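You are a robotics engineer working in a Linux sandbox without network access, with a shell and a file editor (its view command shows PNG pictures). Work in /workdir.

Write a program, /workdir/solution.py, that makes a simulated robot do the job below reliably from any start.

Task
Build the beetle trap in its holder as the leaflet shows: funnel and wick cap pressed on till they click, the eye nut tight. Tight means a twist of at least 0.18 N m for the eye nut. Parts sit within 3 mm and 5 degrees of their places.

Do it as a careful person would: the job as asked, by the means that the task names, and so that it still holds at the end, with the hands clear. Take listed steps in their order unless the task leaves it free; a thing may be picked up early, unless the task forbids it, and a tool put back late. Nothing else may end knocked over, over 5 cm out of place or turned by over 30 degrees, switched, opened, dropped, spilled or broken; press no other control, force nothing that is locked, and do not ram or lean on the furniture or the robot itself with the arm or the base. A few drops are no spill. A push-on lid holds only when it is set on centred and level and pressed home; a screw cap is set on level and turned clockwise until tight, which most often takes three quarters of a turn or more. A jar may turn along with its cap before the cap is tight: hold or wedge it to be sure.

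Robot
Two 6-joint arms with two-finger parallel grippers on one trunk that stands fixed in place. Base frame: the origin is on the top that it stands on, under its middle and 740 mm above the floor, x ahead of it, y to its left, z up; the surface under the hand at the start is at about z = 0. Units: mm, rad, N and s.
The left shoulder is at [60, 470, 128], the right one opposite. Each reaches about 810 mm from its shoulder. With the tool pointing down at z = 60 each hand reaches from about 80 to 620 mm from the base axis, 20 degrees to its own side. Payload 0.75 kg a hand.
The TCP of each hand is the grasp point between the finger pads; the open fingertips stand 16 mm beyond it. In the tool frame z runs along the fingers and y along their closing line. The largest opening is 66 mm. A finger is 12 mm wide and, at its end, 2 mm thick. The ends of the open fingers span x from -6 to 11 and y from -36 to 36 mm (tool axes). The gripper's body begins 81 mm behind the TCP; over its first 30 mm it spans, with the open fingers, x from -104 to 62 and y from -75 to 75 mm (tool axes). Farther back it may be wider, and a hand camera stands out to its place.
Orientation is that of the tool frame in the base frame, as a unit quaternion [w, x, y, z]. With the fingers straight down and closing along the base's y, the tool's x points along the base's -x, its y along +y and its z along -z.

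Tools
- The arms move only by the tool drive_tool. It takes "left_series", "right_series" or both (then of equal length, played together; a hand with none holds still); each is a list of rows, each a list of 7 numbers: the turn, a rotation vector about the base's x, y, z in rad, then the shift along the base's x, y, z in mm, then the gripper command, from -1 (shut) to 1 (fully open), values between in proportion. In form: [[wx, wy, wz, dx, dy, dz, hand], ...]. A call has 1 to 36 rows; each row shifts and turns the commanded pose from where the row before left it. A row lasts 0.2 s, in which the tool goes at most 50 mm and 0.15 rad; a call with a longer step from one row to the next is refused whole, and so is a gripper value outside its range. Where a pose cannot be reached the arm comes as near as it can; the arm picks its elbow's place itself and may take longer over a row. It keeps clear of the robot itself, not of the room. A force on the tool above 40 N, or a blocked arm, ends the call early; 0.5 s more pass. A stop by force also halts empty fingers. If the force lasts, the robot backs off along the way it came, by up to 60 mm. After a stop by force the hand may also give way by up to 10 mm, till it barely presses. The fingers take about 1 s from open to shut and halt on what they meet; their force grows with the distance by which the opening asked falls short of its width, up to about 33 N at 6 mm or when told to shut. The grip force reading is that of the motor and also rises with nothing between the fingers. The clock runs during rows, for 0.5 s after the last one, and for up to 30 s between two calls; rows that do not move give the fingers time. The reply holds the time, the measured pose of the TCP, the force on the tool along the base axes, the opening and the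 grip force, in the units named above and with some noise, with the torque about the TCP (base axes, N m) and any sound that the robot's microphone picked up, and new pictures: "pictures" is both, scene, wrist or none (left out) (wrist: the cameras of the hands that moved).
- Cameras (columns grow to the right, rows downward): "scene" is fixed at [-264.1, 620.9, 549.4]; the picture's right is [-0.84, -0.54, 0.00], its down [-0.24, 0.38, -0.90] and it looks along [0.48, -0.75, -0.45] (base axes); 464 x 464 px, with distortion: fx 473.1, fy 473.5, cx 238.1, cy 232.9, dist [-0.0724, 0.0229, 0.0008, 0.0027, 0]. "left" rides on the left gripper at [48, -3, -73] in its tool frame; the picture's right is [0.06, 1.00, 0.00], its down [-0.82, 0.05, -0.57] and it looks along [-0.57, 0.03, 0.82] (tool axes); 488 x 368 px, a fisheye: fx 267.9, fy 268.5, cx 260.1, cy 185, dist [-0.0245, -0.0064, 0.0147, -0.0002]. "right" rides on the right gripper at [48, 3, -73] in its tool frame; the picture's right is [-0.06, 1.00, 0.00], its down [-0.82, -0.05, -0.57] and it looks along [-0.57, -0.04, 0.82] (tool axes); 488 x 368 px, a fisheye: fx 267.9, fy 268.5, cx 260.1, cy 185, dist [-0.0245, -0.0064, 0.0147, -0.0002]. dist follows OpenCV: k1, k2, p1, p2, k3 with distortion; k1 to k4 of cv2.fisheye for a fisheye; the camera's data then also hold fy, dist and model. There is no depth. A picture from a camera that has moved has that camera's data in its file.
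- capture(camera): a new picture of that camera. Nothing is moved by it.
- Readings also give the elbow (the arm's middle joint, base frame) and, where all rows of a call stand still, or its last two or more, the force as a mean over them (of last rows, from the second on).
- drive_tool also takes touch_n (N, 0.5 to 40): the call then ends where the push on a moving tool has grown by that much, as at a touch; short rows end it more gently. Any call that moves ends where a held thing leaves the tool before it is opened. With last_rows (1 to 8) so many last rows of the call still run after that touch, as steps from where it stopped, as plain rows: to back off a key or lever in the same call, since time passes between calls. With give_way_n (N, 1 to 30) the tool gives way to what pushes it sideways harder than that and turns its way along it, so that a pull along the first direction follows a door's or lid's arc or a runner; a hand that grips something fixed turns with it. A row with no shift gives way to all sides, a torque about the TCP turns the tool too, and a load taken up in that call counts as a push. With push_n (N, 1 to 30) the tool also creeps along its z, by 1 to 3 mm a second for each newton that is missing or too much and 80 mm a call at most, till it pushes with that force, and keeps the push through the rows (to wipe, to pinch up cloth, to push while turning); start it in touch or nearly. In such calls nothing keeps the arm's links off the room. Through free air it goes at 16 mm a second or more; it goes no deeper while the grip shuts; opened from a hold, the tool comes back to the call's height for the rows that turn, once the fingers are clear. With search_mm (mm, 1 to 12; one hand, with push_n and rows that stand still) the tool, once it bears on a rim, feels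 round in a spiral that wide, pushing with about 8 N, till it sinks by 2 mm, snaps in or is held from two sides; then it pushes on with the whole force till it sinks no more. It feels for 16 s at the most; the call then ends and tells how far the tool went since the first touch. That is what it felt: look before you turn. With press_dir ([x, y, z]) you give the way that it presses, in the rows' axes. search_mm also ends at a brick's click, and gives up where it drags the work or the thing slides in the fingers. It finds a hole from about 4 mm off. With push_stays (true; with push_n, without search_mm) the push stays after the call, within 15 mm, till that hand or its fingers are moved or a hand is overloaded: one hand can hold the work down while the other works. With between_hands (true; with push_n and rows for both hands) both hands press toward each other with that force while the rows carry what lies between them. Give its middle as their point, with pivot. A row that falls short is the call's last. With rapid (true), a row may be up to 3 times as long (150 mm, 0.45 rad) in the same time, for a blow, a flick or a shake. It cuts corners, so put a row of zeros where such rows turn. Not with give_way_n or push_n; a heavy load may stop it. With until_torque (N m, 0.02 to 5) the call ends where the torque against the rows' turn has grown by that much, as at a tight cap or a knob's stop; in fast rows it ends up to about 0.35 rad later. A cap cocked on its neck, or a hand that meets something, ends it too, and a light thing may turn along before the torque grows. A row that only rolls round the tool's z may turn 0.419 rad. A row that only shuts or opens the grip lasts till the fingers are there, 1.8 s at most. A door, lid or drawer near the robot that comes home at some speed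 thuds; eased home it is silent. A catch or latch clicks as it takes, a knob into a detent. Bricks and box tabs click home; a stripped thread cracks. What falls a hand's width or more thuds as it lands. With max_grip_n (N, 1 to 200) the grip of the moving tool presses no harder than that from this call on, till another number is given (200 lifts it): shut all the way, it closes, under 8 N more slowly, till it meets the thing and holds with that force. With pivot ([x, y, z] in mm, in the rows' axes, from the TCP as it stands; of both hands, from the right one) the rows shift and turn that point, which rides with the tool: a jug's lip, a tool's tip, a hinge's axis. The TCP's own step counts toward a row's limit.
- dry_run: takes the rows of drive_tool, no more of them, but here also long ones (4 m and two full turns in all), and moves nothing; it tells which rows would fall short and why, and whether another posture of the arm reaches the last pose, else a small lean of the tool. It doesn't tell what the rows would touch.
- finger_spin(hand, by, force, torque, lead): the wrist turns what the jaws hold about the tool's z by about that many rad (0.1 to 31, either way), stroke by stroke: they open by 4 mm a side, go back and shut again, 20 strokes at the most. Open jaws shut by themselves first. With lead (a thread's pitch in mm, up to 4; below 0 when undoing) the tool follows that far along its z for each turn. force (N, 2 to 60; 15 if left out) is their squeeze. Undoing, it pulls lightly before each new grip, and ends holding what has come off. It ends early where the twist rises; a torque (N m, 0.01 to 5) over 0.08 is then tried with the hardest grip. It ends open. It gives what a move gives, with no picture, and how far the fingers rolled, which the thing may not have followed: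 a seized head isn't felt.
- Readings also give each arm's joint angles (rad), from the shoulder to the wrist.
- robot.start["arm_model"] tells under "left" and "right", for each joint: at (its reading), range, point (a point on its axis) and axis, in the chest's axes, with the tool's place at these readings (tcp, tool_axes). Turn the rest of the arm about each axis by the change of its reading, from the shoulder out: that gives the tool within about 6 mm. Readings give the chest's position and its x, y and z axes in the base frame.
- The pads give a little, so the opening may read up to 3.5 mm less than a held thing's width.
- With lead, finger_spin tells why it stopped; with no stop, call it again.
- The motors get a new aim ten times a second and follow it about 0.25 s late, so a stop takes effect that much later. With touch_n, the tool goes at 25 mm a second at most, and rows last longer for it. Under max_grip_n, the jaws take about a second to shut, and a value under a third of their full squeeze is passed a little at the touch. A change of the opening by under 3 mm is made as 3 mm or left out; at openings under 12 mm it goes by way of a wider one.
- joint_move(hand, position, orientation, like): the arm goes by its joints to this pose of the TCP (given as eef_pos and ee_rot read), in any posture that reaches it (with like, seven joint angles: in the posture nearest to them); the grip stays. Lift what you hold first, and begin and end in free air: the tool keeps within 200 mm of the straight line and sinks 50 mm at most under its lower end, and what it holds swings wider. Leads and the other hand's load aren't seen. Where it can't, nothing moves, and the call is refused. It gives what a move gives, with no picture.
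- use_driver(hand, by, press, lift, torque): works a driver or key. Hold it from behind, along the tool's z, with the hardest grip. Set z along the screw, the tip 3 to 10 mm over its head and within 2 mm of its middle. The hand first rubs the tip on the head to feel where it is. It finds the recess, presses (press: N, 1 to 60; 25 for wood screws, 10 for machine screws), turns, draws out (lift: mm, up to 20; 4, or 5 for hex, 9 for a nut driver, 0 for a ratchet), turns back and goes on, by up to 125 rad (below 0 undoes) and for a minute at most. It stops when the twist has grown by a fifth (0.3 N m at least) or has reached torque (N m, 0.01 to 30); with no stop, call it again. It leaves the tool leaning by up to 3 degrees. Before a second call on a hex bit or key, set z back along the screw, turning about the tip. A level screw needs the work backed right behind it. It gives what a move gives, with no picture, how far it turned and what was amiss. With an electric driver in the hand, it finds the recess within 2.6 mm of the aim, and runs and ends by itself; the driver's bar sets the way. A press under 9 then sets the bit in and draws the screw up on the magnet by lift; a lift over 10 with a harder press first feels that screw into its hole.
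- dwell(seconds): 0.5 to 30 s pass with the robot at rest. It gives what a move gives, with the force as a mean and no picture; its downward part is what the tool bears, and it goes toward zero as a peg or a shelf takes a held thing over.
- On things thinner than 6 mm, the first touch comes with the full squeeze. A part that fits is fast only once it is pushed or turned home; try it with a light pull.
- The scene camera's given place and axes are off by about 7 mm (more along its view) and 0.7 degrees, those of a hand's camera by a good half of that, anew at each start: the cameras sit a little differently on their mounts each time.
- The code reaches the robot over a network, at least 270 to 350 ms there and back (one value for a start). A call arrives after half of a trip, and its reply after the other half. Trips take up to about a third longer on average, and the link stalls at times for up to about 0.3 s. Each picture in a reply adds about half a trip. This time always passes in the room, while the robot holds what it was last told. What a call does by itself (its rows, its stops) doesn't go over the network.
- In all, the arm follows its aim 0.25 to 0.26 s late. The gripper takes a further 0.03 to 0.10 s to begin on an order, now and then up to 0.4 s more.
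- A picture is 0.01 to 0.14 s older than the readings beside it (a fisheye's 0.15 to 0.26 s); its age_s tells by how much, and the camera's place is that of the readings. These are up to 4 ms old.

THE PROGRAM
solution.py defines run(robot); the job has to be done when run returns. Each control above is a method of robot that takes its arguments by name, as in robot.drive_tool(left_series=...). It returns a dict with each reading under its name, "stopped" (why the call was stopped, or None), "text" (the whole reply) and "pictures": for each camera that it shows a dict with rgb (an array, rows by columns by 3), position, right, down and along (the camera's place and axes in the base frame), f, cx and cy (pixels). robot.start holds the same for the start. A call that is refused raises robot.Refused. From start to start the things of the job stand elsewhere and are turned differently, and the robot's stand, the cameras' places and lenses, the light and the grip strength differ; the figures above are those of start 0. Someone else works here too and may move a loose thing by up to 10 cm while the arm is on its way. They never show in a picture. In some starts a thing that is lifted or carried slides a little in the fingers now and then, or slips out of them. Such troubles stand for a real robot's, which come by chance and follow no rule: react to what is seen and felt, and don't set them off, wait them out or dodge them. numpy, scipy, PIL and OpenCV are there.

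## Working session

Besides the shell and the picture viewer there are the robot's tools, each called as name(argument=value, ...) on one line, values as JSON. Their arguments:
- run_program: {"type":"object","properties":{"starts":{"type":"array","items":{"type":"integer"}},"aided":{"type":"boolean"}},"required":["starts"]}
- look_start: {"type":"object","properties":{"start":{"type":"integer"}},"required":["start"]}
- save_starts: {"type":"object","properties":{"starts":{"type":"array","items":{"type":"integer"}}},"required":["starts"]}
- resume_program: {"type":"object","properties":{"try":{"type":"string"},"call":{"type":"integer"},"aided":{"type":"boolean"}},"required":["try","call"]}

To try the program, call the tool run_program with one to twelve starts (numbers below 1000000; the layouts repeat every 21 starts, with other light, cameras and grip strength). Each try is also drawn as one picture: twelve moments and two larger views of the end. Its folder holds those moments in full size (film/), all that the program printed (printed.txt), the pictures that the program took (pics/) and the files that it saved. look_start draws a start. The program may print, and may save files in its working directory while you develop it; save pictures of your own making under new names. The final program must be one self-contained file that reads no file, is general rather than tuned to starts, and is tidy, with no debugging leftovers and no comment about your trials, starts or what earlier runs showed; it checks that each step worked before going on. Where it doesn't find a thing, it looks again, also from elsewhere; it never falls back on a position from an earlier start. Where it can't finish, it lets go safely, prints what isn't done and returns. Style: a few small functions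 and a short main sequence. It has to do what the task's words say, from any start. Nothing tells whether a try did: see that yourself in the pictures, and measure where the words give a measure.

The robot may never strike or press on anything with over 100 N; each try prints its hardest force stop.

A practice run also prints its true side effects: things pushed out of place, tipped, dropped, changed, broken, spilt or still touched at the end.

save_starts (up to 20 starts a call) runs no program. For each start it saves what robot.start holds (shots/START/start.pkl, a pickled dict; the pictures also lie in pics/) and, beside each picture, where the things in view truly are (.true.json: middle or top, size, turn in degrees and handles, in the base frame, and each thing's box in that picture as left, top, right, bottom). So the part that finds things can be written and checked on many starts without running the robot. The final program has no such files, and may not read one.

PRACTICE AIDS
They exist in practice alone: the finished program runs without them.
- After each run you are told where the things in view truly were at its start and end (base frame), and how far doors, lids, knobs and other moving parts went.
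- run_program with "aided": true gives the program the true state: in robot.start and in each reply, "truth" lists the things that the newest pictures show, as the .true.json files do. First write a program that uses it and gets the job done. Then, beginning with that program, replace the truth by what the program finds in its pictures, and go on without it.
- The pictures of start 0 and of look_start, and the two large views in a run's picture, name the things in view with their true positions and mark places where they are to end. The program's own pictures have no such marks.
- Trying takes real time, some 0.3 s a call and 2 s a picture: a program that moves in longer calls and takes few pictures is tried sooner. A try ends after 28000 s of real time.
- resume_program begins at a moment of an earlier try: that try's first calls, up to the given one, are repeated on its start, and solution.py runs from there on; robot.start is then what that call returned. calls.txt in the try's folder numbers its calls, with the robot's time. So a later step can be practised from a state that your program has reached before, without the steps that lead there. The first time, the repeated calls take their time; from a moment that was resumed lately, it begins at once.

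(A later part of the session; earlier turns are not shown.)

```bash
cd /workdir && cat src/50_fitting.py src/55_search.py src/60_planning.py
```

```text
# ---------------------------------------------------------------- fitting shapes to pictures

class Thing:
    def __init__(self, name, shape, colour=None, pose=None):
        self.name, self.shape, self.colour, self.pose = name, shape, colour, pose

    @property
    def middle(self):
        return carry(self.pose, self.shape.middle)

    def hides(self, eye, points):
        local = inv(self.pose)
        return self.shape.hides(carry(local, eye), carry(local, points))


def sample(image, uv):
    return cv2.remap(image, uv.astype(np.float32), None, cv2.INTER_LINEAR, borderMode=cv2.BORDER_REPLICATE)


def seen_edges(view, thing, others):
    """The thing's edge samples in plain sight: points, pixels, outward normals there, and shares."""
    eye, shape, R = view.pose[:3, 3], thing.shape, thing.pose[:3, :3]
    k = shape.outline(carry(inv(thing.pose), eye))
    points = carry(thing.pose, shape.points[k])
    free = view.shows(view.pixels(points)) & (np.linalg.norm(points - eye, axis=1) > 45)
    for other in others:
        if other is not thing and free.any():
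            free[free] = ~other.hides(eye, points[free])
    k, points = k[free], points[free]
    uv = view.pixels(points)
    normals = unit(view.pixels(points + .1 * shape.tangents[k] @ R.T) - uv)[:, ::-1] * [1, -1]
    outward = view.pixels(points + .1 * shape.sides[k].sum(1) @ R.T) - uv
    return points, uv, normals * np.where((normals * outward).sum(1) < 0, -1, 1)[:, None], shape.share[k]


def find_edges(view, colour, uv, normals, reach):
    """Offset of the likeliest edge along each normal, and how clear it is."""
    s = np.arange(-reach - 1, reach + 1.1, .5)
    across = uv[:, None] + normals[:, None] * s[:, None]
    along = (normals[:, ::-1] * [1, -1])[:, None]
    profile = sum(sample(view.tones, across + along * a) for a in (-1, 0, 1)) / 3
    slope = np.linalg.norm(profile[:, 2:] - profile[:, :-2], axis=2)
    before, here, after = slope[:, :-2], slope[:, 1:-1], slope[:, 2:]
    inside = sample(view.likeness(colour), across[:, 2:-2] - 1.7 * normals[:, None])
    clear = np.clip((here - .12) / .45, 0, 1) * (here >= before) * (here >= after) * (.25 + .75 * inside)
    best = np.arange(len(uv)), (clear * np.exp(-1.4 * (s[2:-2] / reach) ** 2)).argmax(1)
    fine = .25 * (before - after)[best] / np.minimum((before + after - 2 * here)[best], -1e-6)
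    return s[2:-2][best[1]] + np.clip(fine, -.5, .5), clear[best]


class Slack:
    """How far things and views may be off together: mm along and degrees about the axes of a pose."""

    def __init__(self, members, axes, shifts, turns):
        self.members, self.axes = members, axes
        self.sizes = np.r_[np.broadcast_to(shifts, 3), np.broadcast_to(turns, 3) * DEG]

    def slopes(self, points, directions):
        """How far the points go along the directions for each of the six ways to be off."""
        R = self.axes[:3, :3]
        return np.c_[directions @ R, np.cross(points - self.axes[:3, 3], directions) @ R] * self.sizes

    def apply(self, step):
        for member in self.members:
            member.pose = self.axes @ nudge(shift(), step * self.sizes) @ inv(self.axes) @ member.pose


def loose(things, across, up, tilt, yaw):
    return Slack(things, shift(*things[0].middle), (across, across, up), (tilt, tilt, yaw))


def things_in(slacks):
    return list(dict.fromkeys(m for slack in slacks for m in slack.members if isinstance(m, Thing)))


def edges_of(view, slacks, others):
    """For each thing that has slack: its edges in the view, and how they shift as the slack is used."""
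    things = things_in(slacks)
    for thing in things:
        points, uv, normals, share = seen_edges(view, thing, dict.fromkeys([*things, *others, *view.hands]))
        if len(points):
            g = np.array([((view.pixels(points + .01 * d) - uv) * normals).sum(1) * 100 for d in np.eye(3)]).T
            J = [((thing in s.members) - (view in s.members)) * s.slopes(points, g) for s in slacks]
            yield thing, uv, normals, share, np.hstack(J)


def refine(slacks, views, others=(), reaches=(6, 5, 4, 3, 2, 2), view_slack=(.4, .1)):
    """Move things till their edges lie on the pictures' edges; returns the share that does, for each."""
    things, homes = things_in(slacks), [view.pose for view in views]
    slacks = slacks + [Slack([view], view.pose, *view_slack) for view in views]
    used = np.zeros(6 * len(slacks))
    for reach in reaches:
        blocks, support = [], {thing: np.array([0., 5.]) for thing in things}
        for view in views:
            for thing, uv, normals, share, J in edges_of(view, slacks, others):
                offsets, clear = find_edges(view, thing.colour, uv, normals, reach)
                blocks.append((offsets, clear * share, J))
                support[thing] += (clear * share) @ np.exp(-offsets ** 2 / 1.5), share.sum()
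        if not blocks:
            break
        offsets, weights, J = (np.concatenate(column) for column in zip(*blocks))
        step = np.zeros(len(used))
        for width in np.array([1, .7, .5, .35, .3]) * reach:
            weighted = J.T * (weights / (1 + ((offsets - J @ step) / width) ** 2) ** 2)
            step = np.linalg.solve(weighted @ J + np.eye(len(used)), weighted @ offsets - used)
        used += step
        for slack, own in zip(slacks, step.reshape(-1, 6)):
            slack.apply(own)
    for view, home in zip(views, homes):
        view.fitted, view.pose = view.pose, home
    return {thing: found / sought for thing, (found, sought) in support.items()}


def fit(slacks, views, others, tries=4, enough=.62, view_slack=(1.2, .25)):
    """The best of several refinements that set out from different guesses."""
    members = [*things_in(slacks), *views]
    homes, best = [member.pose for member in members], None
    for attempt in range(tries):
        for slack in slacks:
            if attempt and not any(view in slack.members for view in views):
                slack.apply(RANDOM.normal(size=6) * min(.4 + .2 * attempt, 1.5))
        support = refine(slacks, views, others, (12, 9, 7, 5, 4, 3, 2, 2), view_slack)
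        if not best or sum(support.values()) > sum(best[0].values()) + .02:
            best = support, {thing: thing.pose for thing in support}
        for member, home in zip(members, homes):
            member.pose = home
        if min(best[0].values()) > enough:
            break
    for thing, pose in best[1].items():
        thing.pose = pose
    return best[0]


# ---------------------------------------------------------------- searching for things

TABLE = np.array([[-60., -700.], [720., 450.]])


def resting(shape, tilt=0., spin=0., floor=0.):
    """The shape's pose when it rests, so tilted, with its middle over the origin."""
    T = about(X_AXIS, tilt) @ about(Z_AXIS, spin) @ shift(*-shape.middle)
    return shift(z=floor - carry(T, shape.points)[:, 2].min()) @ T


def colour_maps(views, colour, others):
    """For each view: the colour's likeness and a weight, nil where other things are in the way."""
    maps = []
    for view in views:
        free = (~view.masked).astype(np.uint8)
        for other in [*others, *view.hands]:
            points = carry(inv(view.pose) @ other.pose, other.shape.cloud)
            if points[:, 2].min() > 5:
                cv2.fillConvexPoly(free, cv2.convexHull(view.lens.pixels(points).astype(np.int32)), 0)
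        maps.append((view, np.dstack([view.likeness(colour) * free, free]).astype(np.float32)))
    return maps


def occupancy(maps, points):
    """In what share of the views each point shows in the colour."""
    sums = np.zeros((*points.shape[:2], 2), np.float32)
    for view, image in maps:
        local = carry(inv(view.pose), points).astype(np.float32)
        weight = np.minimum(1, (350 ** 2 / (local ** 2).sum(2)) ** 2)
        sums += cv2.remap(image, view.lens.pixels(local).astype(np.float32), None, cv2.INTER_LINEAR) * weight[..., None]
    return sums[..., 0] / (sums[..., 1] + .15)


def outline_scores(maps, shape, rest, places):
    """How well the colour fills the shape, and no more than it, at each place (x, y, yaw)."""
    core, halo = carry(rest, shape.core), carry(rest, shape.halo)
    local = np.r_[core, halo[halo[:, 2] > 0]]
    flat = (local[:, 0] + 1j * local[:, 1]) * np.exp(1j * places[:, 2:]) + places[:, :1] + 1j * places[:, 1:2]
    filled = occupancy(maps, np.dstack([flat.real, flat.imag, local[:, 2] + 0 * flat.real]))
    return filled[:, :len(core)].mean(1) - (filled[:, len(core):] ** 2).mean(1)


def likely_places(maps, shape, rest, area, step, count=2000):
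    """Places (x, y, yaw) drawn where a patch of the colour stands out."""
    cells = np.dstack(np.meshgrid(*[np.arange(low, high, step) for low, high in area.T]))
    heights = np.percentile(carry(rest, shape.core)[:, 2], [20, 60])
    filled = np.mean([occupancy(maps, np.dstack([cells, 0 * cells[..., 0] + z])) for z in heights], 0)
    patch, around = (cv2.GaussianBlur(filled, (0, 0), s * shape.radius / step, borderType=cv2.BORDER_CONSTANT)
                     for s in (.3, 1.5))
    odds = np.maximum(patch - around, 1e-3).ravel().astype(float) ** 3
    return np.c_[RANDOM.choice(cells.reshape(-1, 2), count, p=odds / odds.sum()), RANDOM.uniform(0, 2 * np.pi, count)]


def likely_poses(maps, shape, rest, area, count=3):
    """The best few poses, well apart, for a shape that rests so within the area; with their scores."""
    step = np.clip(shape.radius / 4, 4, 25)
    places = likely_places(maps, shape, rest, area, step)
    scores, found = outline_scores(maps, shape, rest, places), []
    while len(found) < count and len(places) and scores.max() > max([.08] + [.4 * f[0] for f in found]):
        near = np.linalg.norm(places[:, :2] - places[scores.argmax(), :2], axis=1) < .4 * shape.radius + 8
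        best = places[near][np.argsort(-scores[near])[:8]]
        for across, yaw in ((1, .5), (.8, .3), (.5, .2), (.3, .15), (.1, 3), (.2, .1), (.1, .05)):
            tries = np.r_[best, np.repeat(best, 14, 0)]
            tries[len(best):] += RANDOM.normal(size=(14 * len(best), 3)) * [across * step, across * step, yaw]
            tried = outline_scores(maps, shape, rest, tries)
            best = tries[np.argsort(-tried)[:8]]
        found.append((tried.max(), shift(*best[0, :2]) @ turn([0, 0, best[0, 2]]) @ rest))
        places, scores = places[~near], scores[~near]
    return found


def facing(views, point, count=8):
    """The nearest of the views that show the point."""
    views = [view for view in views if view.shows(view.pixels(point))]
    return sorted(views, key=lambda view: np.linalg.norm(view.pose[:3, 3] - point))[:count]


def search(thing, rests, views, others, area):
    """The thing's likeliest pose within the area, and a merit for it, up to 1."""
    maps, best = colour_maps(views, thing.colour, others), (0., None)
    tries = sorted((f for rest in rests for f in likely_poses(maps, thing.shape, rest, area)), key=lambda f: -f[0])
    for score, pose in tries[:5]:
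        if score > .55 * tries[0][0]:
            trial = Thing(thing.name, thing.shape, thing.colour, pose)
            support = refine([loose([trial], 6, .5, .5, 10)], facing(views, trial.middle), others)[trial]
            best = max(best, (np.sqrt(score * support), trial.pose), key=lambda b: b[0])
    return best


# ---------------------------------------------------------------- reach and clearance

LONGEST = 596.
DOWN = about(Y_AXIS, 180)
PARKED = np.array([0, -40, 115, 0, 95, 0]) * DEG


class NoWay(Trouble):
    """No free way was found, and nothing has moved."""


def ease(arm, q):
    """How far (mm, roughly) a posture is from the arm's limits; below zero it is beyond them."""
    span = np.linalg.norm(links(np.zeros(3), q)[2][:3, 3])
    return min(LONGEST - span, 150 * (q - LOWEST).min(), 150 * (HIGHEST - q).min(), 150 * (2.2 - abs(q[3])))


@functools.lru_cache(64)
def hand_points(width):
    """Points on the hand, each with the room that it wants beyond the fingers' own."""
    fingers = [carry(finger.pose, finger.shape.cloud) for finger in fingers_at(np.eye(4), width)]
    points = np.concatenate([PALM.cloud, *fingers])
    return points, 5 * ramp(points[:, 2], -20, -100)


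class Space:
    """What an arm has to keep clear of."""

    def __init__(self, arm, without=(), alone=False):
        self.arm = arm
        things = [t for t in arm.things if t.pose is not None and t not in without and t is not arm.load]
        things += [] if alone else arm.other.body()
        self.tree = cKDTree(np.concatenate([carry(t.pose, t.shape.cloud) for t in things]))

    def around(self, points, spare=0.):
        distance = self.tree.query(points, distance_upper_bound=32)[0]
        return min(20., (np.minimum(distance, points[:, 2] + 2) - spare).min())

    def clearance(self, q, width, load=None):
        """The least room (mm, 20 at most) around the arm, its hand and the points of its load."""
        upper, fore = links(self.arm.shoulder, q + self.arm.errors[:6])[:2]
        tool, (hand, spare) = self.arm.tool_at(q), hand_points(round(width))
        own = carry(inv(fore) @ tool, PALM.cloud[PALM.cloud[:, 2] > -141])
        rooms = [self.around(carry(tool, hand), spare),
                 self.around(np.r_[carry(upper, UPPER_LINK.cloud), carry(fore, FORE_LINK.cloud)], 10.),
                 np.linalg.norm(own - np.clip(own * X_AXIS, 0, 260), axis=1).min() - 30]
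        return min(rooms + ([] if load is None else [self.around(carry(tool, load))]))

    def room(self, stops):
        """The least of ease and clearance over several poses of the tool, each with its opening."""
        postures = [self.arm.joints_at(pose) for pose, _ in stops]
        room = min(ease(self.arm, q) + 3 for q in postures)
        if any(effort(a, b) > 600 for a, b in itertools.pairwise(postures)):
            return -1.
        for q, (_, width) in zip(postures, stops):
            if room > 0:
                room = min(room, self.clearance(q, width))
        return room


def find_way(arm, end):
    """Postures that lead to the end, clear of everything."""
    space, start, width = Space(arm), arm.joints, max(arm.width, (arm.fingers + 1) * OPEN / 2)
    load = arm.load and carry(arm.hold, arm.load.shape.cloud[::2])
    ends = [(q, space.clearance(q, width, load)) for q in (start, end)]
    tilt = max(tilt_of(arm.tool_at(q) @ arm.hold) for q in (start, end)) if arm.load else 0

    def passable(a, b):
        postures = swing(a, b, 18.)
        for q in (postures[k] for k in RANDOM.permutation(len(postures))):
            if space.clearance(q, width, load) < min(16, *(c - 1.5 + .06 * effort(q, e) for e, c in ends)):
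                return False
            if arm.load and arm.load.shape is VIAL and tilt_of(arm.tool_at(q) @ arm.hold) > tilt + 20:
                return False
        return True

    if passable(start, end):
        return [end]
    trees = [[start]], [[end]]
    for attempt in range(500):
        middle = start + (end - start) * RANDOM.uniform() + [0, -.15, -.05, 0, 0, 0]
        via = middle + RANDOM.normal(size=6) * min(.1 + attempt / 150, .7)
        if ease(arm, via) < 0 or space.clearance(via, width, load) < 18:
            continue
        reached = []
        for tree in trees:
            nearest = sorted(tree, key=lambda way: effort(way[0], way[-1]) + 1.5 * effort(way[-1], via))[:2]
            reached.append(next((way + [via] for way in nearest if passable(way[-1], via)), None))
            tree += [reached[-1]] if reached[-1] else []
        if all(reached):
            return reached[0][1:] + reached[1][-2::-1]
    raise NoWay(f"the {arm.side} arm finds no free way")


def travel(arm, end):
    arm.goal = arm.joints
    stops = [arm.joints, *find_way(arm, end)]
    path = [q for a, b in itertools.pairwise(stops) for q in swing(a, b, 22. if arm.load else 32.) + [b]]
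    if not arm.play(path):
        raise Trouble(f"the {arm.side} arm was stopped on its way")


def park(arm):
    if effort(arm.joints, PARKED) > 60:
        travel(arm, PARKED)


# ---------------------------------------------------------------- choosing where to look from

def viewpoints(arm, target, distances, rises=(5, 25, 45, 70)):
    """Places around the target from which the arm can look at it, with the fingers open."""
    space, camera, hands, now = Space(arm), shift(*-arm.camera_in_tool()[:3, 3]), arm.other.body(), arm.joints
    for rise, distance in itertools.product(rises, distances):
        for heading in np.arange(RANDOM.uniform(0, 15), 360, 15 / np.cos(rise * DEG)):
            way = carry(about(Z_AXIS, heading) @ about(Y_AXIS, -rise), X_AXIS)
            tools = [frame(Z_AXIS, -way, target + way * distance) @ about(Z_AXIS, roll) @ about(Y_AXIS, 20) @ camera
                     for roll in range(0, 360, 45)]
            postures = [q for q in (joints_for(arm.shoulder, tool) - arm.errors[:6] for tool in tools)
                        if ease(arm, q) > 12]
            postures = sorted(postures, key=lambda q: effort(now, q) + 150 * abs(q[3]))[:4]
            q = next((q for q in postures if space.clearance(q, OPEN) > 16), None)
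            if q is not None:
                yield Viewpoint(arm, q, OPEN, hands)


def worth(view, slacks, others):
    """How much the view would tell about each way to be off: its information matrix."""
    unsure = slacks + [Slack([view], view.pose, 1.2, .25)]
    total = np.eye(6 * len(unsure)) + sum(J.T * share * .1 @ J for *_, share, J in edges_of(view, unsure, others))
    return np.linalg.inv(np.linalg.inv(total)[:-6, :-6]) - np.eye(6 * len(slacks))


def observe(arm, target, slacks, others, count, taken=(), distances=(130, 190)):
    """Pictures from where they best tell how the first thing with slack lies to the second, or to the table."""
    part, base = (things_in(slacks) + [None])[:2]
    points = np.repeat(carry(part.pose, part.shape.core), 3, 0)
    directions = np.tile(np.eye(3), (len(part.shape.core), 1))
    G = np.hstack([((part in s.members) - (base in s.members)) * s.slopes(points, directions) for s in slacks])
    told = np.eye(6 * len(slacks)) + sum(worth(view, slacks, others) for view in taken)
    offers = {place: worth(place, slacks, others) for place in viewpoints(arm, target, distances)}
    views = []
    while offers and len(views) < count:
        now = arm.joints
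        place = min(offers, key=lambda p: np.log(np.trace(np.linalg.solve(told + offers[p], G.T @ G)))
                    + effort(now, p.joints) / 3000 + sum(200 / (50 + effort(v.joints, p.joints)) / 4 for v in views))
        offer = offers.pop(place)
        with contextlib.suppress(NoWay):
            views.append(look_from(arm, place.joints))
            told += offer
    return views


def look_from(arm, posture):
    arm.fingers = 1.
    travel(arm, posture)
    return arm.look()
```

```bash
cd /workdir && cat src/65_kit.py src/70_finding.py src/75_handling.py
```

```text
# ---------------------------------------------------------------- the kit

Grip = collections.namedtuple("Grip", "pose width cost")


def pinches(point, width, yaws, leans, depth=4., cost=0.):
    """Grips in a part's axes: the pads meet at the point, and the hand leans by so many degrees."""
    return [Grip(shift(*point) @ about(Z_AXIS, yaw) @ DOWN @ about(Y_AXIS, lean) @ shift(-3, 0, -depth), width, cost)
            for yaw in yaws for lean in leans]


def opening(grip):
    return min(OPEN, grip.width + 18)


def reachable(shape, grips):
    """Those of the grips that the open hand gets to without touching the shape."""
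    tree = cKDTree(shape.cloud)
    return [grip for grip in grips if all(
        tree.query(carry(grip.pose @ shift(z=back), hand_points(opening(grip))[0]), distance_upper_bound=3)[0].min() > 2
        for back in (0, -15, -30))]


class Part(Thing):
    """rests: how it may lie about, the usual ways first; stands: how it may be set down; sure: merit that proves a find."""

    def __init__(self, name, shape, colour, grips, rests, stands=None, sure=.42, squeeze=200, spare_grips=()):
        super().__init__(name, shape, colour)
        self.grips, self.rests, self.stands = reachable(shape, grips), rests, stands or rests[:1]
        self.sure, self.squeeze, self.spare_grips = sure, squeeze, spare_grips
        self.round = shape in (VIAL, CAP, NUT, ROOF)


def make_parts():
    square, round_, steep = range(0, 360, 90), range(0, 360, 20), range(-30, 31, 10)
    fin_grips = [grip for x, z in ((-18, 112), (2, 112), (23, 112), (18, 88), (-15, 70), (2, 62), (18, 52))
                 for grip in pinches((x, 0, z), 3., (0, 180), range(-95, 96, 10), 0.)]
    fin_spares = [grip for x, z, lean in ((-16, 20, 180), (14, 60, 95), (-14, 60, -95), (0, 108, 0))
                  for grip in pinches((x, 0, z), 3., (0,), (lean,), 0.) + pinches((x, 0, z), 3., (180,), (-lean,), 0.)]
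    return [
        Part("roof", ROOF, "red", pinches((0, 0, 20), 32., round_, steep, 11.), [resting(ROOF)]),
        *[Part(f"fin {k}", FIN, "red", fin_grips, [resting(FIN, floor=8)], spare_grips=fin_spares) for k in (1, 2, 3, 4)],
        Part("funnel", FUNNEL, "red", pinches((0, 0, 125), 20.6, square, range(-90, 91, 15), 0.),
             [resting(FUNNEL), resting(FUNNEL, 54)]),
        Part("jar", JAR, "pale", pinches((0, 0, 58), 54., square, range(-60, 61, 15)), [resting(JAR)], squeeze=20),
        Part("strainer", STRAINER, "pale", pinches((0, 0, 51), 9.4, range(0, 360, 30), range(-40, 41, 10), 6.),
             [resting(STRAINER)], sure=.45),
        Part("cap", CAP, "pale", pinches((0, 0, 8.5), 22., round_, steep, 11.), [resting(CAP)], sure=.62),
        Part("nut", NUT, "pale", pinches((0, 0, 9.5), 20., (0, 180), range(-20, 21, 5), 9.)
             + pinches((0, 0, 9.5), 20., (90, 270), [*range(-130, -39, 5), *range(40, 131, 5)], 9.),
             [resting(NUT, 104), resting(NUT)], sure=.52),
        Part("vial", VIAL, "amber", pinches((0, 0, 46), 26., round_, range(-45, 46, 15), 8.),
             [resting(VIAL), resting(VIAL, floor=8)], sure=.33)]


def fixtures():
    return [Thing("mast foot", MAST_FOOT, pose=shift()), Thing("mast", MAST, pose=shift()),
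            Thing("left foot", ARM_FOOT, pose=shift(60, 470)), Thing("right foot", ARM_FOOT, pose=shift(60, -470))]


def named(things, name):
    return next(thing for thing in things if thing.name == name)


def known(things, but=None):
    return [thing for thing in things if thing.pose is not None and thing is not but]


# ---------------------------------------------------------------- finding things

SURVEY = {
    "left": [(-25, -25, 110, -35, 95, -35), (-25, -15, 105, -35, 65, -120), (-45, 10, 75, -35, 80, -150),
             (-35, 10, 70, -40, 120, -100), (-55, 20, 50, -25, 115, -60), (-105, -20, 110, 40, 105, -75),
             (-105, -40, 120, 35, 75, 145), (-70, 10, 70, 35, 85, 80), (-65, 25, 40, 20, 110, 110),
             (-55, 20, 55, 35, 115, 140), (30, -45, 120, -30, 85, 85)],
    "right": [(85, -40, 115, -40, 95, -110), (85, -20, 105, -30, 105, -90), (70, 10, 75, -30, 75, -125),
              (55, 15, 55, -30, 120, -115), (25, -20, 110, -40, 85, -75), (-10, 0, 75, -20, 110, -120),
              (-30, -30, 115, 40, 95, 65), (-30, 10, 65, 20, 105, 145), (-40, -45, 125, 15, 60, 145),
              (30, 25, 45, 35, 110, 130), (55, 25, 45, 35, 100, 85), (80, -30, 115, -35, 100, 95),
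              (65, -40, 115, 35, 85, 50), (60, -15, 100, 30, 105, 35)]}


def first_survey(arms):
    """Pictures of the whole table, from high above all that stands on it."""
    for arm in arms:
        arm.glide(shift(z=max(0., 275 - arm.pose[2, 3])) @ arm.pose)
    views = []
    arms[1].play(swing(arms[1].goal, PARKED))
    for arm in arms:
        for posture in SURVEY[arm.side]:
            arm.play(swing(arm.goal, np.array(posture) * DEG), rest=2)
            views.append(arm.look())
    return views


def find(thing, rests, views, things, sure, area=TABLE):
    """Search the views for the thing; its pose is None unless it is found beyond doubt."""
    for _ in range(3):
        merit, pose = search(thing, rests, views, known(things, thing), area)
        if merit > sure + .08:
            break
    DBG("find", thing.name, merit, pose is not None and pose[:3, 3])
    thing.pose = pose if merit > sure else None
    return thing.pose is not None


def find_rack(views, things):
    """The fins show where the rack is, and the rack which way they point."""
    tops, rack = Thing("fin tops", FIN_TOPS, "red"), named(things, "rack")
    if not find(tops, [resting(FIN_TOPS, floor=44)], views, things, .36):
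        return
    views = facing(views, tops.middle)
    ways = [Thing("rack", RACK, "brown", tops.pose @ about(Z_AXIS, angle)) for angle in (0, 180)]
    way = np.argmax([refine([loose([way], .5, .1, .1, .3)], views, [tops], (3, 2))[way] for way in ways])
    rack.pose = tops.pose @ about(Z_AXIS, 180 * way)
    for k, y in enumerate(SLOTS, 1):
        named(things, f"fin {k}").pose = rack.pose @ shift(0, y, 8)


def find_all(views, things):
    """Big things first, so that they are not taken for small ones."""
    for name in ("roof", "rack", "funnel", "holder", "leaflet", "jar", "strainer", "cap", "nut", "vial"):
        thing = named(things, name)
        if name == "rack":
            find_rack(views, things)
        elif isinstance(thing, Part):
            find(thing, thing.rests, views, things, thing.sure)
        else:
            find(thing, [resting(thing.shape)], views, things, .45)


# ---------------------------------------------------------------- planning a part's way to its seat
# A way is the list of a part's poses from free air to where it is left.

APPROACH = 70.
Move = collections.namedtuple("Move", "arm grip way")


def down_to(pose):
    return [shift(z=50) @ pose, pose]


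def slant(tool):
    return np.arccos(np.clip(-tool[2, 2], -1, 1)) / DEG


@functools.cache
def hand_tree(width):
    return cKDTree(hand_points(width)[0])


def hands_meet(giver, taker):
    """Whether two hands are in each other's way as one takes a part over from the other."""
    tree = hand_tree(opening(giver))
    poses = [shift(z=a) @ inv(giver.pose) @ taker.pose @ shift(z=-b) for a, b in ((0, 0), (0, 35), (35, 0))]
    return any(tree.query(carry(pose, tree.data), distance_upper_bound=12)[0].min() < 12 for pose in poses)


class Planner:
    """Chooses arms and grips that move a part with the most room to spare."""

    def __init__(self, arms, part):
        self.arms, self.part, self.rooms = arms, part, {}
        self.spaces = {arm: Space(arm, [part], alone=True) for arm in arms}

    def room(self, arm, grip, way):
        """Room for a hand that holds the part along the way, and comes or goes at its end."""
        key = arm, id(grip), np.array(way).tobytes()
        if key not in self.rooms:
            held = [(pose @ grip.pose, grip.width) for pose in way]
            free = [(held[-1][0] @ shift(z=-back), opening(grip)) for back in (0, APPROACH / 2, APPROACH)]
            self.rooms[key] = self.spaces[arm].room(held + free) if slant(held[-1][0]) < 110 else -1.
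        return self.rooms[key]

    def moves(self, start, ways):
        """Feasible moves with their costs and merits, the cheapest first; start or ways may be None."""
        options = []
        for arm, grip, way in itertools.product(self.arms, self.part.grips, ways or [None]):
            legs = ([] if way is None else [way]) + ([] if start is None else [down_to(start)])
            cost = grip.cost + sum(slant(leg[-1] @ grip.pose) for leg in legs) / 40 + (arm.side == "left")
            options.append((cost, legs, Move(arm, grip, way)))
        for cost, legs, move in sorted(options, key=lambda option: option[0]):
            if all(self.room(move.arm, move.grip, leg) > 1.5 for leg in legs):
                yield cost, min(7., *(self.room(move.arm, move.grip, leg) for leg in legs)) - cost, move

    def best(self, start, ways):
        best = -np.inf, None
        for cost, merit, move in self.moves(start, ways):
            if 7 - cost <= best[0]:
                break
            best = max(best, (merit, move), key=lambda b: b[0])
        return best[1]

    def free_places(self):
        for _ in range(150):
            stand = self.part.stands[RANDOM.integers(len(self.part.stands))]
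            pose = shift(*RANDOM.uniform([130, -400], [480, 120])) @ about(Z_AXIS, RANDOM.uniform(0, 360)) @ stand
            if self.spaces[self.arms[0]].tree.query(carry(pose, self.part.shape.cloud))[0].min() > 35:
                yield pose

    def over_table(self, ways):
        """The first of the moves that lead to one of the ways by setting the part down in between."""
        for _ in range(2):
            places = (pose for pose in self.free_places() if next(self.moves(pose, ways), None))
            ways = [down_to(pose) for pose in itertools.islice(places, 12)]
            move = ways and self.best(self.part.pose, ways)
            if move or not ways:
                return move

    def meeting(self, giver, taker):
        """A pose in the air where one hand can take the part from the other, or None."""
        if hands_meet(giver.grip, taker.grip):
            return None
        a, b = giver.grip.pose[:3, 2], taker.grip.pose[:3, 2]
        own, across = inv(frame(a - b, a + b, self.part.shape.middle)), taker.arm.shoulder - giver.arm.shoulder
        poses = [frame(unit(across) + RANDOM.normal(size=3) * .3, [.3, 0, -1] + RANDOM.normal(size=3) * .4,
                       RANDOM.uniform([200, -100, 170], [420, 150, 330])) @ own for _ in range(150)]
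        eases = [min(ease(move.arm, joints_for(move.arm.shoulder, pose @ move.grip.pose)) for move in (giver, taker))
                 for pose in poses]
        for k in np.argsort(eases)[::-1][:25]:
            load = carry(poses[k], self.part.shape.cloud)
            if eases[k] > 25 and self.spaces[giver.arm].around(load) > 19 and all(
                    self.room(move.arm, move.grip, [poses[k]]) > 14 for move in (giver, taker)):
                return poses[k]

    def chain(self, giver, takers, handovers):
        """Moves from the giver to one of the takers with so many handovers in the air, or None."""
        spares = [Move(giver.arm.other, grip, None) for grip in self.part.spare_grips if takers]
        for taker in takers if handovers == 1 else spares:
            pose = self.meeting(giver, taker)
            rest = pose is not None and ([taker] if handovers == 1 else self.chain(taker, takers, handovers - 1))
            if rest:
                return [giver._replace(way=[pose]), *rest]

    def relay(self, ways):
        """Moves from hand to hand, the last along one of the ways; or None."""
        givers, takers = ([move for *_, move in sorted(self.moves(*ends), key=lambda m: -m[1])]
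                          for ends in ((self.part.pose, None), (None, ways)))
        for handovers, tries in ((1, [takers[:8], takers[8:]]), (2, [takers[:8]]), (3, [takers[:8]])):
            for some, giver in itertools.product(tries, givers if handovers == 1 else givers[:10]):
                moves = self.chain(giver, [t for t in some if (t.arm is giver.arm) == (handovers == 2)], handovers)
                if moves:
                    return moves


# ---------------------------------------------------------------- taking things and setting them down

def holds(arm, width):
    return max(width - 5, .6) < arm.width < width + 2.5


def recheck(arm, part):
    """Look if the part is still where it was thought to be, and correct its pose."""
    view, before, rack = arm.look(), part.pose, named(arm.things, "rack")
    if part is arm.other.load:
        slacks = [Slack([part], arm.other.pose, (1.5, .3, 1.5), .5), loose([part], 2, 2, .5, .5)]
    elif part.shape is FIN and tilt_of(part.pose) < 10:
        racked = [thing for thing in known(arm.things, part) if thing.shape is FIN and thing.pose[2, 3] < 20]
        slacks = [loose([part], .7, .3, .3, .3), loose([part, rack, *racked], 3, 1, .4, 1.5)]
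    else:
        slacks = [loose([part], 4, .7, .7, 6)]
    support = fit(slacks, [view], known(arm.things), view_slack=(.2, .05))[part]
    DBG("recheck", part.name, support, gap(before, part.pose))
    SHOW([view], things_in(slacks), "recheck", known(arm.things))
    if support < .3:
        part.pose = before
        raise Trouble(f"the {part.name} is not where it was")


def grasp(arm, part, grip):
    arm.set_fingers(OPEN)
    travel(arm, arm.joints_at(part.pose @ grip.pose @ shift(z=-APPROACH)))
    recheck(arm, part)
    arm.set_fingers(opening(grip))
    for back in (25, 8, 0):
        if not arm.move(part.pose @ grip.pose @ shift(z=-back)):
            raise Trouble(f"the hand met something near the {part.name}")
    DBG("take", gap(part.pose @ grip.pose, arm.pose))
    arm.set_fingers(0., max_grip_n=part.squeeze)
    DBG("grip", part.name, arm.width, grip.width, arm.reply[arm.side + "_gripper_force"])
    if not holds(arm, grip.width):
        raise Trouble(f"the hand missed the {part.name}")
    slip = gap(shift(), inv(arm.pose) @ part.pose @ grip.pose) * [1, 0, 1, 0, 1, 0]
    arm.carry(part, nudge(shift(), slip) @ inv(grip.pose))


def take(arm, part, grip):
    park(arm.other)
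    grasp(arm, part, grip)
    arm.glide(shift(z=50) @ arm.pose)


def take_over(arm, grip, pose):
    giver, part = arm.other, arm.other.load
    travel(giver, giver.joints_at(pose @ inv(giver.hold)))
    grasp(arm, part, grip)
    let_go(giver)
    giver.move(giver.pose @ shift(z=-35))


def let_go(arm):
    """Open the fingers a little and draw them back."""
    arm.set_fingers(arm.width + 12)
    arm.carry(None)
    arm.move(arm.pose @ shift(z=-30))


def set_down(arm, pose):
    part, tool = arm.load, pose @ inv(arm.hold)
    travel(arm, arm.joints_at(shift(z=50) @ tool))
    for height in (15, 5):
        arm.move(shift(z=height) @ tool)
    arm.glide(shift(z=-1.5) @ tool, 3.)
    DBG("set down", gap(tool, arm.pose))
    let_go(arm)
    part.pose = pose


def fetch(arms, part, ways):
    """Get the part into a hand that can bring it along one of the ways; returns that move."""
    for _ in range(3):
        planner = Planner(arms, part)
        move = planner.best(part.pose, ways)
        moves = [move] if move else part.spare_grips and planner.relay(ways)
        if moves:
            DBG("moves", part.name, *[(m.arm.side, round(slant(m.way[-1] @ m.grip.pose))) for m in moves])
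            take(moves[0].arm, part, moves[0].grip)
            for giver, taker in itertools.pairwise(moves):
                take_over(taker.arm, taker.grip, giver.way[-1])
            return moves[-1]
        move = planner.over_table(ways)
        if not move:
            break
        DBG("over table", part.name, move.arm.side)
        take(move.arm, part, move.grip)
        set_down(move.arm, move.way[-1])
    raise Trouble(f"no hand can bring the {part.name} to its place")
```

```bash
cd /workdir && cat src/80_joining.py src/90_main.py dev/h.py dev/r6.py dev/build.sh dev/sh.py; ls dev data runs
```

```text
# ---------------------------------------------------------------- joining parts

class Joint:
    """A part and its seats on the base. Offsets are poses of the part in its seat's axes.

    entry: the height at which the two first meet; mouth: where that is on the base; clicks: it has a catch.
    """
    MISSES = [(0, 0, 0), (0, 0, 0), (1, 1, 2), (-1, -1, -2), (1, -1, -3), (-1, 1, 3)]

    def __init__(self, part, base, seats, entry, mouth, clicks=False):
        self.part, self.base, self.seats, self.entry, self.mouth, self.clicks = part, base, seats, entry, mouth, clicks
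        self.arm, self.seat = None, seats[0]

    @property
    def way(self):
        return [shift(z=self.entry + 13), shift(z=self.entry / 2), shift()]

    @property
    def offset(self):
        return inv(self.base.pose @ self.seat) @ self.part.pose

    def tool_at(self, offset):
        return self.base.pose @ self.seat @ offset @ inv(self.arm.hold)

    def sits(self, within=2.5):
        lean = np.linalg.norm(gap(shift(), self.offset)[3:5 if self.part.round else 6]) / DEG
        return np.linalg.norm(carry(self.offset, self.part.shape.middle) - self.part.shape.middle) < within and lean < 4

    def measure(self, slacks, own, count):
        """Fit part and base to the own hand's picture and to some from the other hand."""
        arm, others = self.arm, known(self.arm.things) + self.arm.body()
        before = self.offset
        views = [own, *observe(arm.other, carry(self.base.pose @ self.seat, self.mouth), slacks, others, count, [own])]
        support = fit(slacks, views, others)
        DBG("measure", self.part.name, *support.values(), gap(before, self.offset), "now", gap(shift(), self.offset))
        SHOW(views, [self.part, self.base], "measure", others)
        return min(support.values()) > .3

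    def sight(self, count):
        """Measure how the held part lies to the base."""
        arm, part, own = self.arm, self.part, self.arm.look()
        slacks = [Slack([part], arm.pose, (3, .5, 3), (.5, 3, 2 if part.round else .5)),
                  loose([self.base], 1.5, 1, .7, 1), Slack([part, own], arm.pose, 2, .5)]
        if not self.measure(slacks, own, count):
            raise Trouble(f"the {part.name} does not show as it should in the hand")
        arm.carry(part, inv(arm.pose) @ part.pose)

    def check(self):
        """Measure if the part that was let go sits as it should."""
        slacks = [loose([self.part], 2, 2, 1.5, 2), loose([self.base, self.part], 1.5, 1, .7, 1)]
        return self.measure(slacks, self.arm.look(), 1) and self.sits()

    def follow(self, offsets, stride=3.):
        """Go through these offsets, as long as nothing holds the part up."""
        for offset in offsets:
            self.arm.move(self.tool_at(offset), stride)
            DBG("follow", offset[:3, 3], gap(offset, self.offset))
            if self.offset[2, 3] > offset[2, 3] + 4.5:
                return False
        return True

    def lower(self, x, y, yaw):
        miss = shift(x, y) @ about(Z_AXIS, yaw)
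        heights = [self.entry + 9, self.entry + 6, self.entry + 3, max(self.entry - 7, 2)]
        return (self.follow([shift(z=height) @ miss for height in heights])
                and (self.entry < 15 or self.follow([shift(z=5)], 6.)))

    def press(self):
        """Press the part home, if need be till it clicks; tells if it got there."""
        arm, down = self.arm, -self.base.pose[:3, 2]
        for force in (10, 21, 28, 34) if self.clicks else (4,):
            free = arm.push(self.tool_at(shift()), force * down, self.part.pose[:3, 3])
            height = self.offset[2, 3]
            DBG("press", force, gap(shift(), self.offset), arm.reply[arm.side + "_wrist_force"])
            if arm.clicked or not free or height > 5:
                break
        arm.glide(self.tool_at(shift(z=max(height, 0))), 2.)
        return arm.clicked if self.clicks else height < 2

    def back_off(self):
        for offset in self.way[-2::-1]:
            if offset[2, 3] > self.offset[2, 3]:
                self.arm.move(self.tool_at(offset), 8.)

    def bring(self, arms):
        ways = [[self.base.pose @ seat @ offset for offset in self.way] for seat in self.seats]
        move = fetch(arms, self.part, ways)
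        self.arm, self.seat = move.arm, inv(self.base.pose) @ move.way[-1]
        travel(self.arm, self.arm.joints_at(self.tool_at(shift(z=10) @ self.way[0])))

    def make(self, arms):
        self.bring(arms)
        self.arm.clicked = False
        for miss in self.MISSES:
            self.arm.move(self.tool_at(self.way[0]), 6.)
            self.sight(2)
            if self.lower(*miss) and self.press():
                break
            self.sight(1)
            if self.sits(2) and not self.clicks:
                break
            self.back_off()
        else:
            raise Trouble(f"the {self.part.name} does not go in")
        let_go(self.arm)
        self.arm.move(self.arm.pose @ shift(z=-35))
        if not self.check():
            raise Trouble(f"the {self.part.name} does not sit as it should")


class FinJoint(Joint):
    """A fin goes into the post's groove with its lower corner first, and then down into the rim's fork."""

    @staticmethod
    def tipped(x, y, z):
        return shift(x - 33, y, z) @ about(Y_AXIS, 2.5) @ shift(33)

    @property
    def way(self):
        return [self.tipped(15, 0, 40), shift(1, 0, 25), shift()]

    def lower(self, x, y, yaw):
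        self.follow([self.tipped(out, y, 38) for out in (11.5, 9.5, 7.5)])
        zigzag = [(5, 0, 37), (4, 1.2, 35), (3, -1.2, 33), (2, 1.8, 31), (1.5, -1.8, 29), (1.5, 0, 27)]
        self.arm.play([self.arm.joints_at(self.tool_at(self.tipped(*step))) for step in np.repeat(zigzag, 2, 0)])
        swung = shift(-33) @ about(Z_AXIS, yaw) @ shift(33)
        return self.follow([shift(.5, 0, 18) @ swung, shift(z=13) @ swung, shift(z=9.5) @ swung, shift(z=1) @ swung])


# ---------------------------------------------------------------- the job

def set_up(robot):
    things = [*fixtures(), *make_parts(), Thing("holder", HOLDER, "brown"), Thing("rack", RACK, "brown"),
              Thing("leaflet", LEAFLET, "pale")]
    arms = left, right = Arm(robot, "left", things), Arm(robot, "right", things)
    left.other, right.other = right, left
    return arms, things


import pickle,os,time,re,traceback
np.set_printoptions(precision=1,suppress=True,linewidth=200)
_T0=time.time();_N=[0,0];_log=open('dbg.txt','a')
def _f(a):
    if isinstance(a,np.ndarray) and a.shape==(6,):return '['+' '.join('%.1f'%x for x in a*[1,1,1,57.3,57.3,57.3])+']'
    if isinstance(a,(np.ndarray,list,tuple)) and np.ndim(a)==1 and not any(isinstance(x,str) for x in a):return '['+' '.join('%.1f'%x for x in a)+']'
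    if isinstance(a,(float,np.floating)):return '%.2f'%a
    return str(a)
def DBG(*a):print('c%d'%_N[0],*map(_f,a),file=_log,flush=True)
def SHOW(views,things,tag,others=()):
    _N[1]+=1;ims=[]
    for v in views:
        home=v.pose;v.pose=getattr(v,'fitted',home)
        uv=[seen_edges(v,t,[*things,*others,*v.hands])[1] for t in things]
        al=uv[0] if len(uv[0]) else v.pixels(things[0].middle)[None]
        c=(al.max(0)+al.min(0))/2;h=np.clip((al.max(0)-al.min(0)).max()*.6+25,70,190);size=480
        s=size/(2*h)*(-1 if v.pose[2,1]>0 else 1);M=np.array([[s,0,size/2-s*c[0]],[0,s,size/2-s*c[1]]])
        im=cv2.warpAffine(np.ascontiguousarray(v.rgb[...,::-1]),M,(size,size),flags=cv2.INTER_CUBIC);im=(255*(im/255.)**.75).astype(np.uint8)
        for u,col in zip(uv,itertools.cycle([(255,255,0),(0,255,0),(0,255,255)])):
            for p in (u@M[:,:2].T+M[:,2]):cv2.circle(im,tuple(int(x*8) for x in p),5,col,-1,cv2.LINE_AA,3)
        cv2.putText(im,'%d c%d %s %s'%(_N[1],_N[0],tag,v.arm.side),(3,14),0,.5,(0,255,255),1);ims.append(im);v.pose=home
    if ims:cv2.imwrite('show_%03d_%s.jpg'%(_N[1],tag),np.hstack(ims),[cv2.IMWRITE_JPEG_QUALITY,90])
    pickle.dump(dict(views=[dict(side=v.arm.side,rgb=v.rgb,pose=v.pose,joints=v.joints,hands=[(t.name,t.pose) for t in v.hands]) for v in views],
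      things=[(t.name,t.pose) for t in things],others=[(t.name,t.pose) for t in others],arms={v.arm.side:(v.arm.errors,v.arm.wood) for v in views}),open('show_%03d.pkl'%_N[1],'wb'))
class Counted:
    def __init__(s,robot):s.r=robot;s.start=robot.start;s.Refused=robot.Refused
    def __getattr__(s,name):
        def call(**k):
            r=getattr(s.r,name)(**k);_N[0]+=1
            if r.get('stopped'):DBG('STOPPED',r['stopped'])
            m=re.search(r'(?im)^.*(sound|heard|click|thud).*$',r.get('text') or '')
            if m:DBG('SOUND',m.group(0)[:200])
            return r
        return call
_KEEP=('errors','heading','wood','fingers','hold','goal','mount','lens','read','width')
def CHECKPOINT(arms,tag):
    st=dict(n=_N[0],arms=[{k:(getattr(a,k) if k!='lens' else a.lens.__dict__) for k in _KEEP}|{'load':a.load and a.load.name} for a in arms],things={t.name:t.pose for t in arms[0].things})
    pickle.dump(st,open('ck_%s.pkl'%tag,'wb'));DBG('CHECKPOINT',tag,'t=%d real=%d cpu=%d'%(arms[1].reply['t'],time.time()-_T0,time.process_time()))
def START():return int(re.search(r'start(\d+)',os.getcwd()).group(1))
def begin(robot,ck=None):
    robot=Counted(robot);s=START()
    if ck:
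        live=robot.start;robot.start=pickle.load(open('/workdir/data/s0/start.pkl','rb'))
    arms,things=set_up(robot)
    if ck:
        st=pickle.load(open('/workdir/runs/'+ck,'rb'));_N[0]=st['n']
        for t in things:t.pose=st['things'].get(t.name)
        for a,d in zip(arms,st['arms']):
            for k in _KEEP:
                if k!='lens':setattr(a,k,d[k])
            a.load=d['load'] and named(things,d['load'])
    else:
        st=pickle.load(open(f'/workdir/data/world{s}.pkl','rb'))
        for t in things:t.pose=st['things'].get(t.name)
        for a,e,w in zip(arms,st['errors'],st['wood']):a.errors,a.wood=e,w
        for a in arms:a.move(shift(z=max(0.,290-a.pose[2,3]))@a.pose)
    return arms,things
_play=Arm.play;_J=open('joints.txt','a')
def _logged(s,path,*a,**k):
    g0,h0,q0=s.goal,s.heading,s.joints;ok=_play(s,path,*a,**k)
    if len(path):print(_N[0],int(s.side=='right'),int(ok),len(path),int(s.load is not None),*np.round(np.r_[q0,g0,h0,s.goal,s.heading,s.joints],5),file=_J,flush=True)
    return ok
Arm.play=_logged
def run(robot):
    arms,things=begin(robot,'021_start2/ck_fin4.pkl');N=lambda n:named(things,n)
    try:
        base=N('funnel')
        for k,Q in zip((3,2,1),QUARTERS[1:]):
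            FinJoint(N(f'fin {k}'),base,[Q@shift(38,0,42.5)],0,(-10,0,60)).make(arms)
            CHECKPOINT(arms,f'fin{k}')
        j=Joint(N('roof'),base,[about(Z_AXIS,-90)@shift(z=156)],33,(0,0,35));j.make(arms);CHECKPOINT(arms,'roof')
    except Exception:DBG(traceback.format_exc())
#!/bin/bash
cd /workdir; cat src/*.py dev/h.py "$1" > solution.py; python -m py_compile solution.py
import sys,glob,cv2,numpy as np
# sh.py RUN n1 n2 ... [cN columns] [sN tile size] : stack show pictures
run=sys.argv[1];ims=[];cols=4;size=400
for a in sys.argv[2:]:
    if a.startswith('c'):cols=int(a[1:]);continue
    if a.startswith('s'):size=int(a[1:]);continue
    if '_' in a:run=a;continue
    f=glob.glob(f'/workdir/runs/{run}/show_{int(a):03d}_*.jpg')
    if not f:print('no',a);continue
    im=cv2.imread(f[0]);ims+=[im[:,k:k+480] for k in range(0,im.shape[1],480)]
while len(ims)%cols:ims.append(0*ims[0])
ims=[cv2.resize(i,(size,size),interpolation=cv2.INTER_AREA) for i in ims]
cv2.imwrite('/workdir/m.png',np.vstack([np.hstack(ims[i:i+cols]) for i in range(0,len(ims),cols)]))
data:
cal0.pkl
cal1.pkl
cal10.pkl
cal11.pkl
cal12.pkl
cal13.pkl
cal14.pkl
cal15.pkl
cal16.pkl
cal17.pkl
cal18.pkl
cal19.pkl
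cal2.pkl
cal20.pkl
cal3.pkl
cal4.pkl
cal5.pkl
cal6.pkl
cal7.pkl
cal8.pkl
cal9.pkl
calib0.pkl
calib1.pkl
calib10.pkl
calib11.pkl
calib12.pkl
calib13.pkl
calib14.pkl
calib15.pkl
calib16.pkl
calib17.pkl
calib18.pkl
calib19.pkl
calib2.pkl
calib20.pkl
calib3.pkl
calib4.pkl
calib5.pkl
calib6.pkl
calib7.pkl
calib8.pkl
calib9.pkl
colours.pkl
found0.pkl
found1.pkl
found10.pkl
found11.pkl
found12.pkl
found13.pkl
found14.pkl
found15.pkl
found16.pkl
found17.pkl
found18.pkl
found19.pkl
found2.pkl
found20.pkl
found3.pkl
found4.pkl
found5.pkl
found6.pkl
found7.pkl
found8.pkl
found9.pkl
s0
s1
s10
s11
s12
s13
s14
s15
s16
s17
s18
s19
s2
s20
s3
s4
s5
s6
s7
s8
s9
world0.pkl
world1.pkl
world10.pkl
world11.pkl
world12.pkl
world13.pkl
world14.pkl
world15.pkl
world16.pkl
world17.pkl
world18.pkl
world19.pkl
world2.pkl
world20.pkl
world3.pkl
world4.pkl
world5.pkl
world6.pkl
world7.pkl
world8.pkl
world9.pkl

dev:
ba.py
base0.py
build.sh
c1.py
crop.py
fitk.py
h.py
j1.py
k1.py
k2.py
lib.py
logm.py
m1.py
m2.py
meas.py
mkcal.py
mkworld.py
mont.py
p1.py
p2.py
p3.py
p4.py
pick_survey.py
r1.py
r2.py
r3.py
r4.py
r5.py
r6.py
rect.py
s1.py
sfm.py
sh.py
t1.py
t2.py
t3.py
t4.py
t5.py
t6.py
t7.py
t8.py
vm.py
x1.py
x2.py
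x3.py
x4.py
x5.py
xbase.py

runs:
002_start1
004_start0
005_start0
006_start0
007_start0
007_start3
008_start3
009_start3
010_start3
011_start3
012_start0
012_start10
013_start1
013_start11
013_start12
013_start13
013_start2
013_start3
013_start4
013_start5
013_start6
013_start7
013_start8
013_start9
014_start14
014_start15
014_start16
014_start17
014_start18
014_start19
014_start20
015_start0
016_start0
016_start2
017_start2
018_start2
019_start2
020_start2
021_start2
022_start2
```

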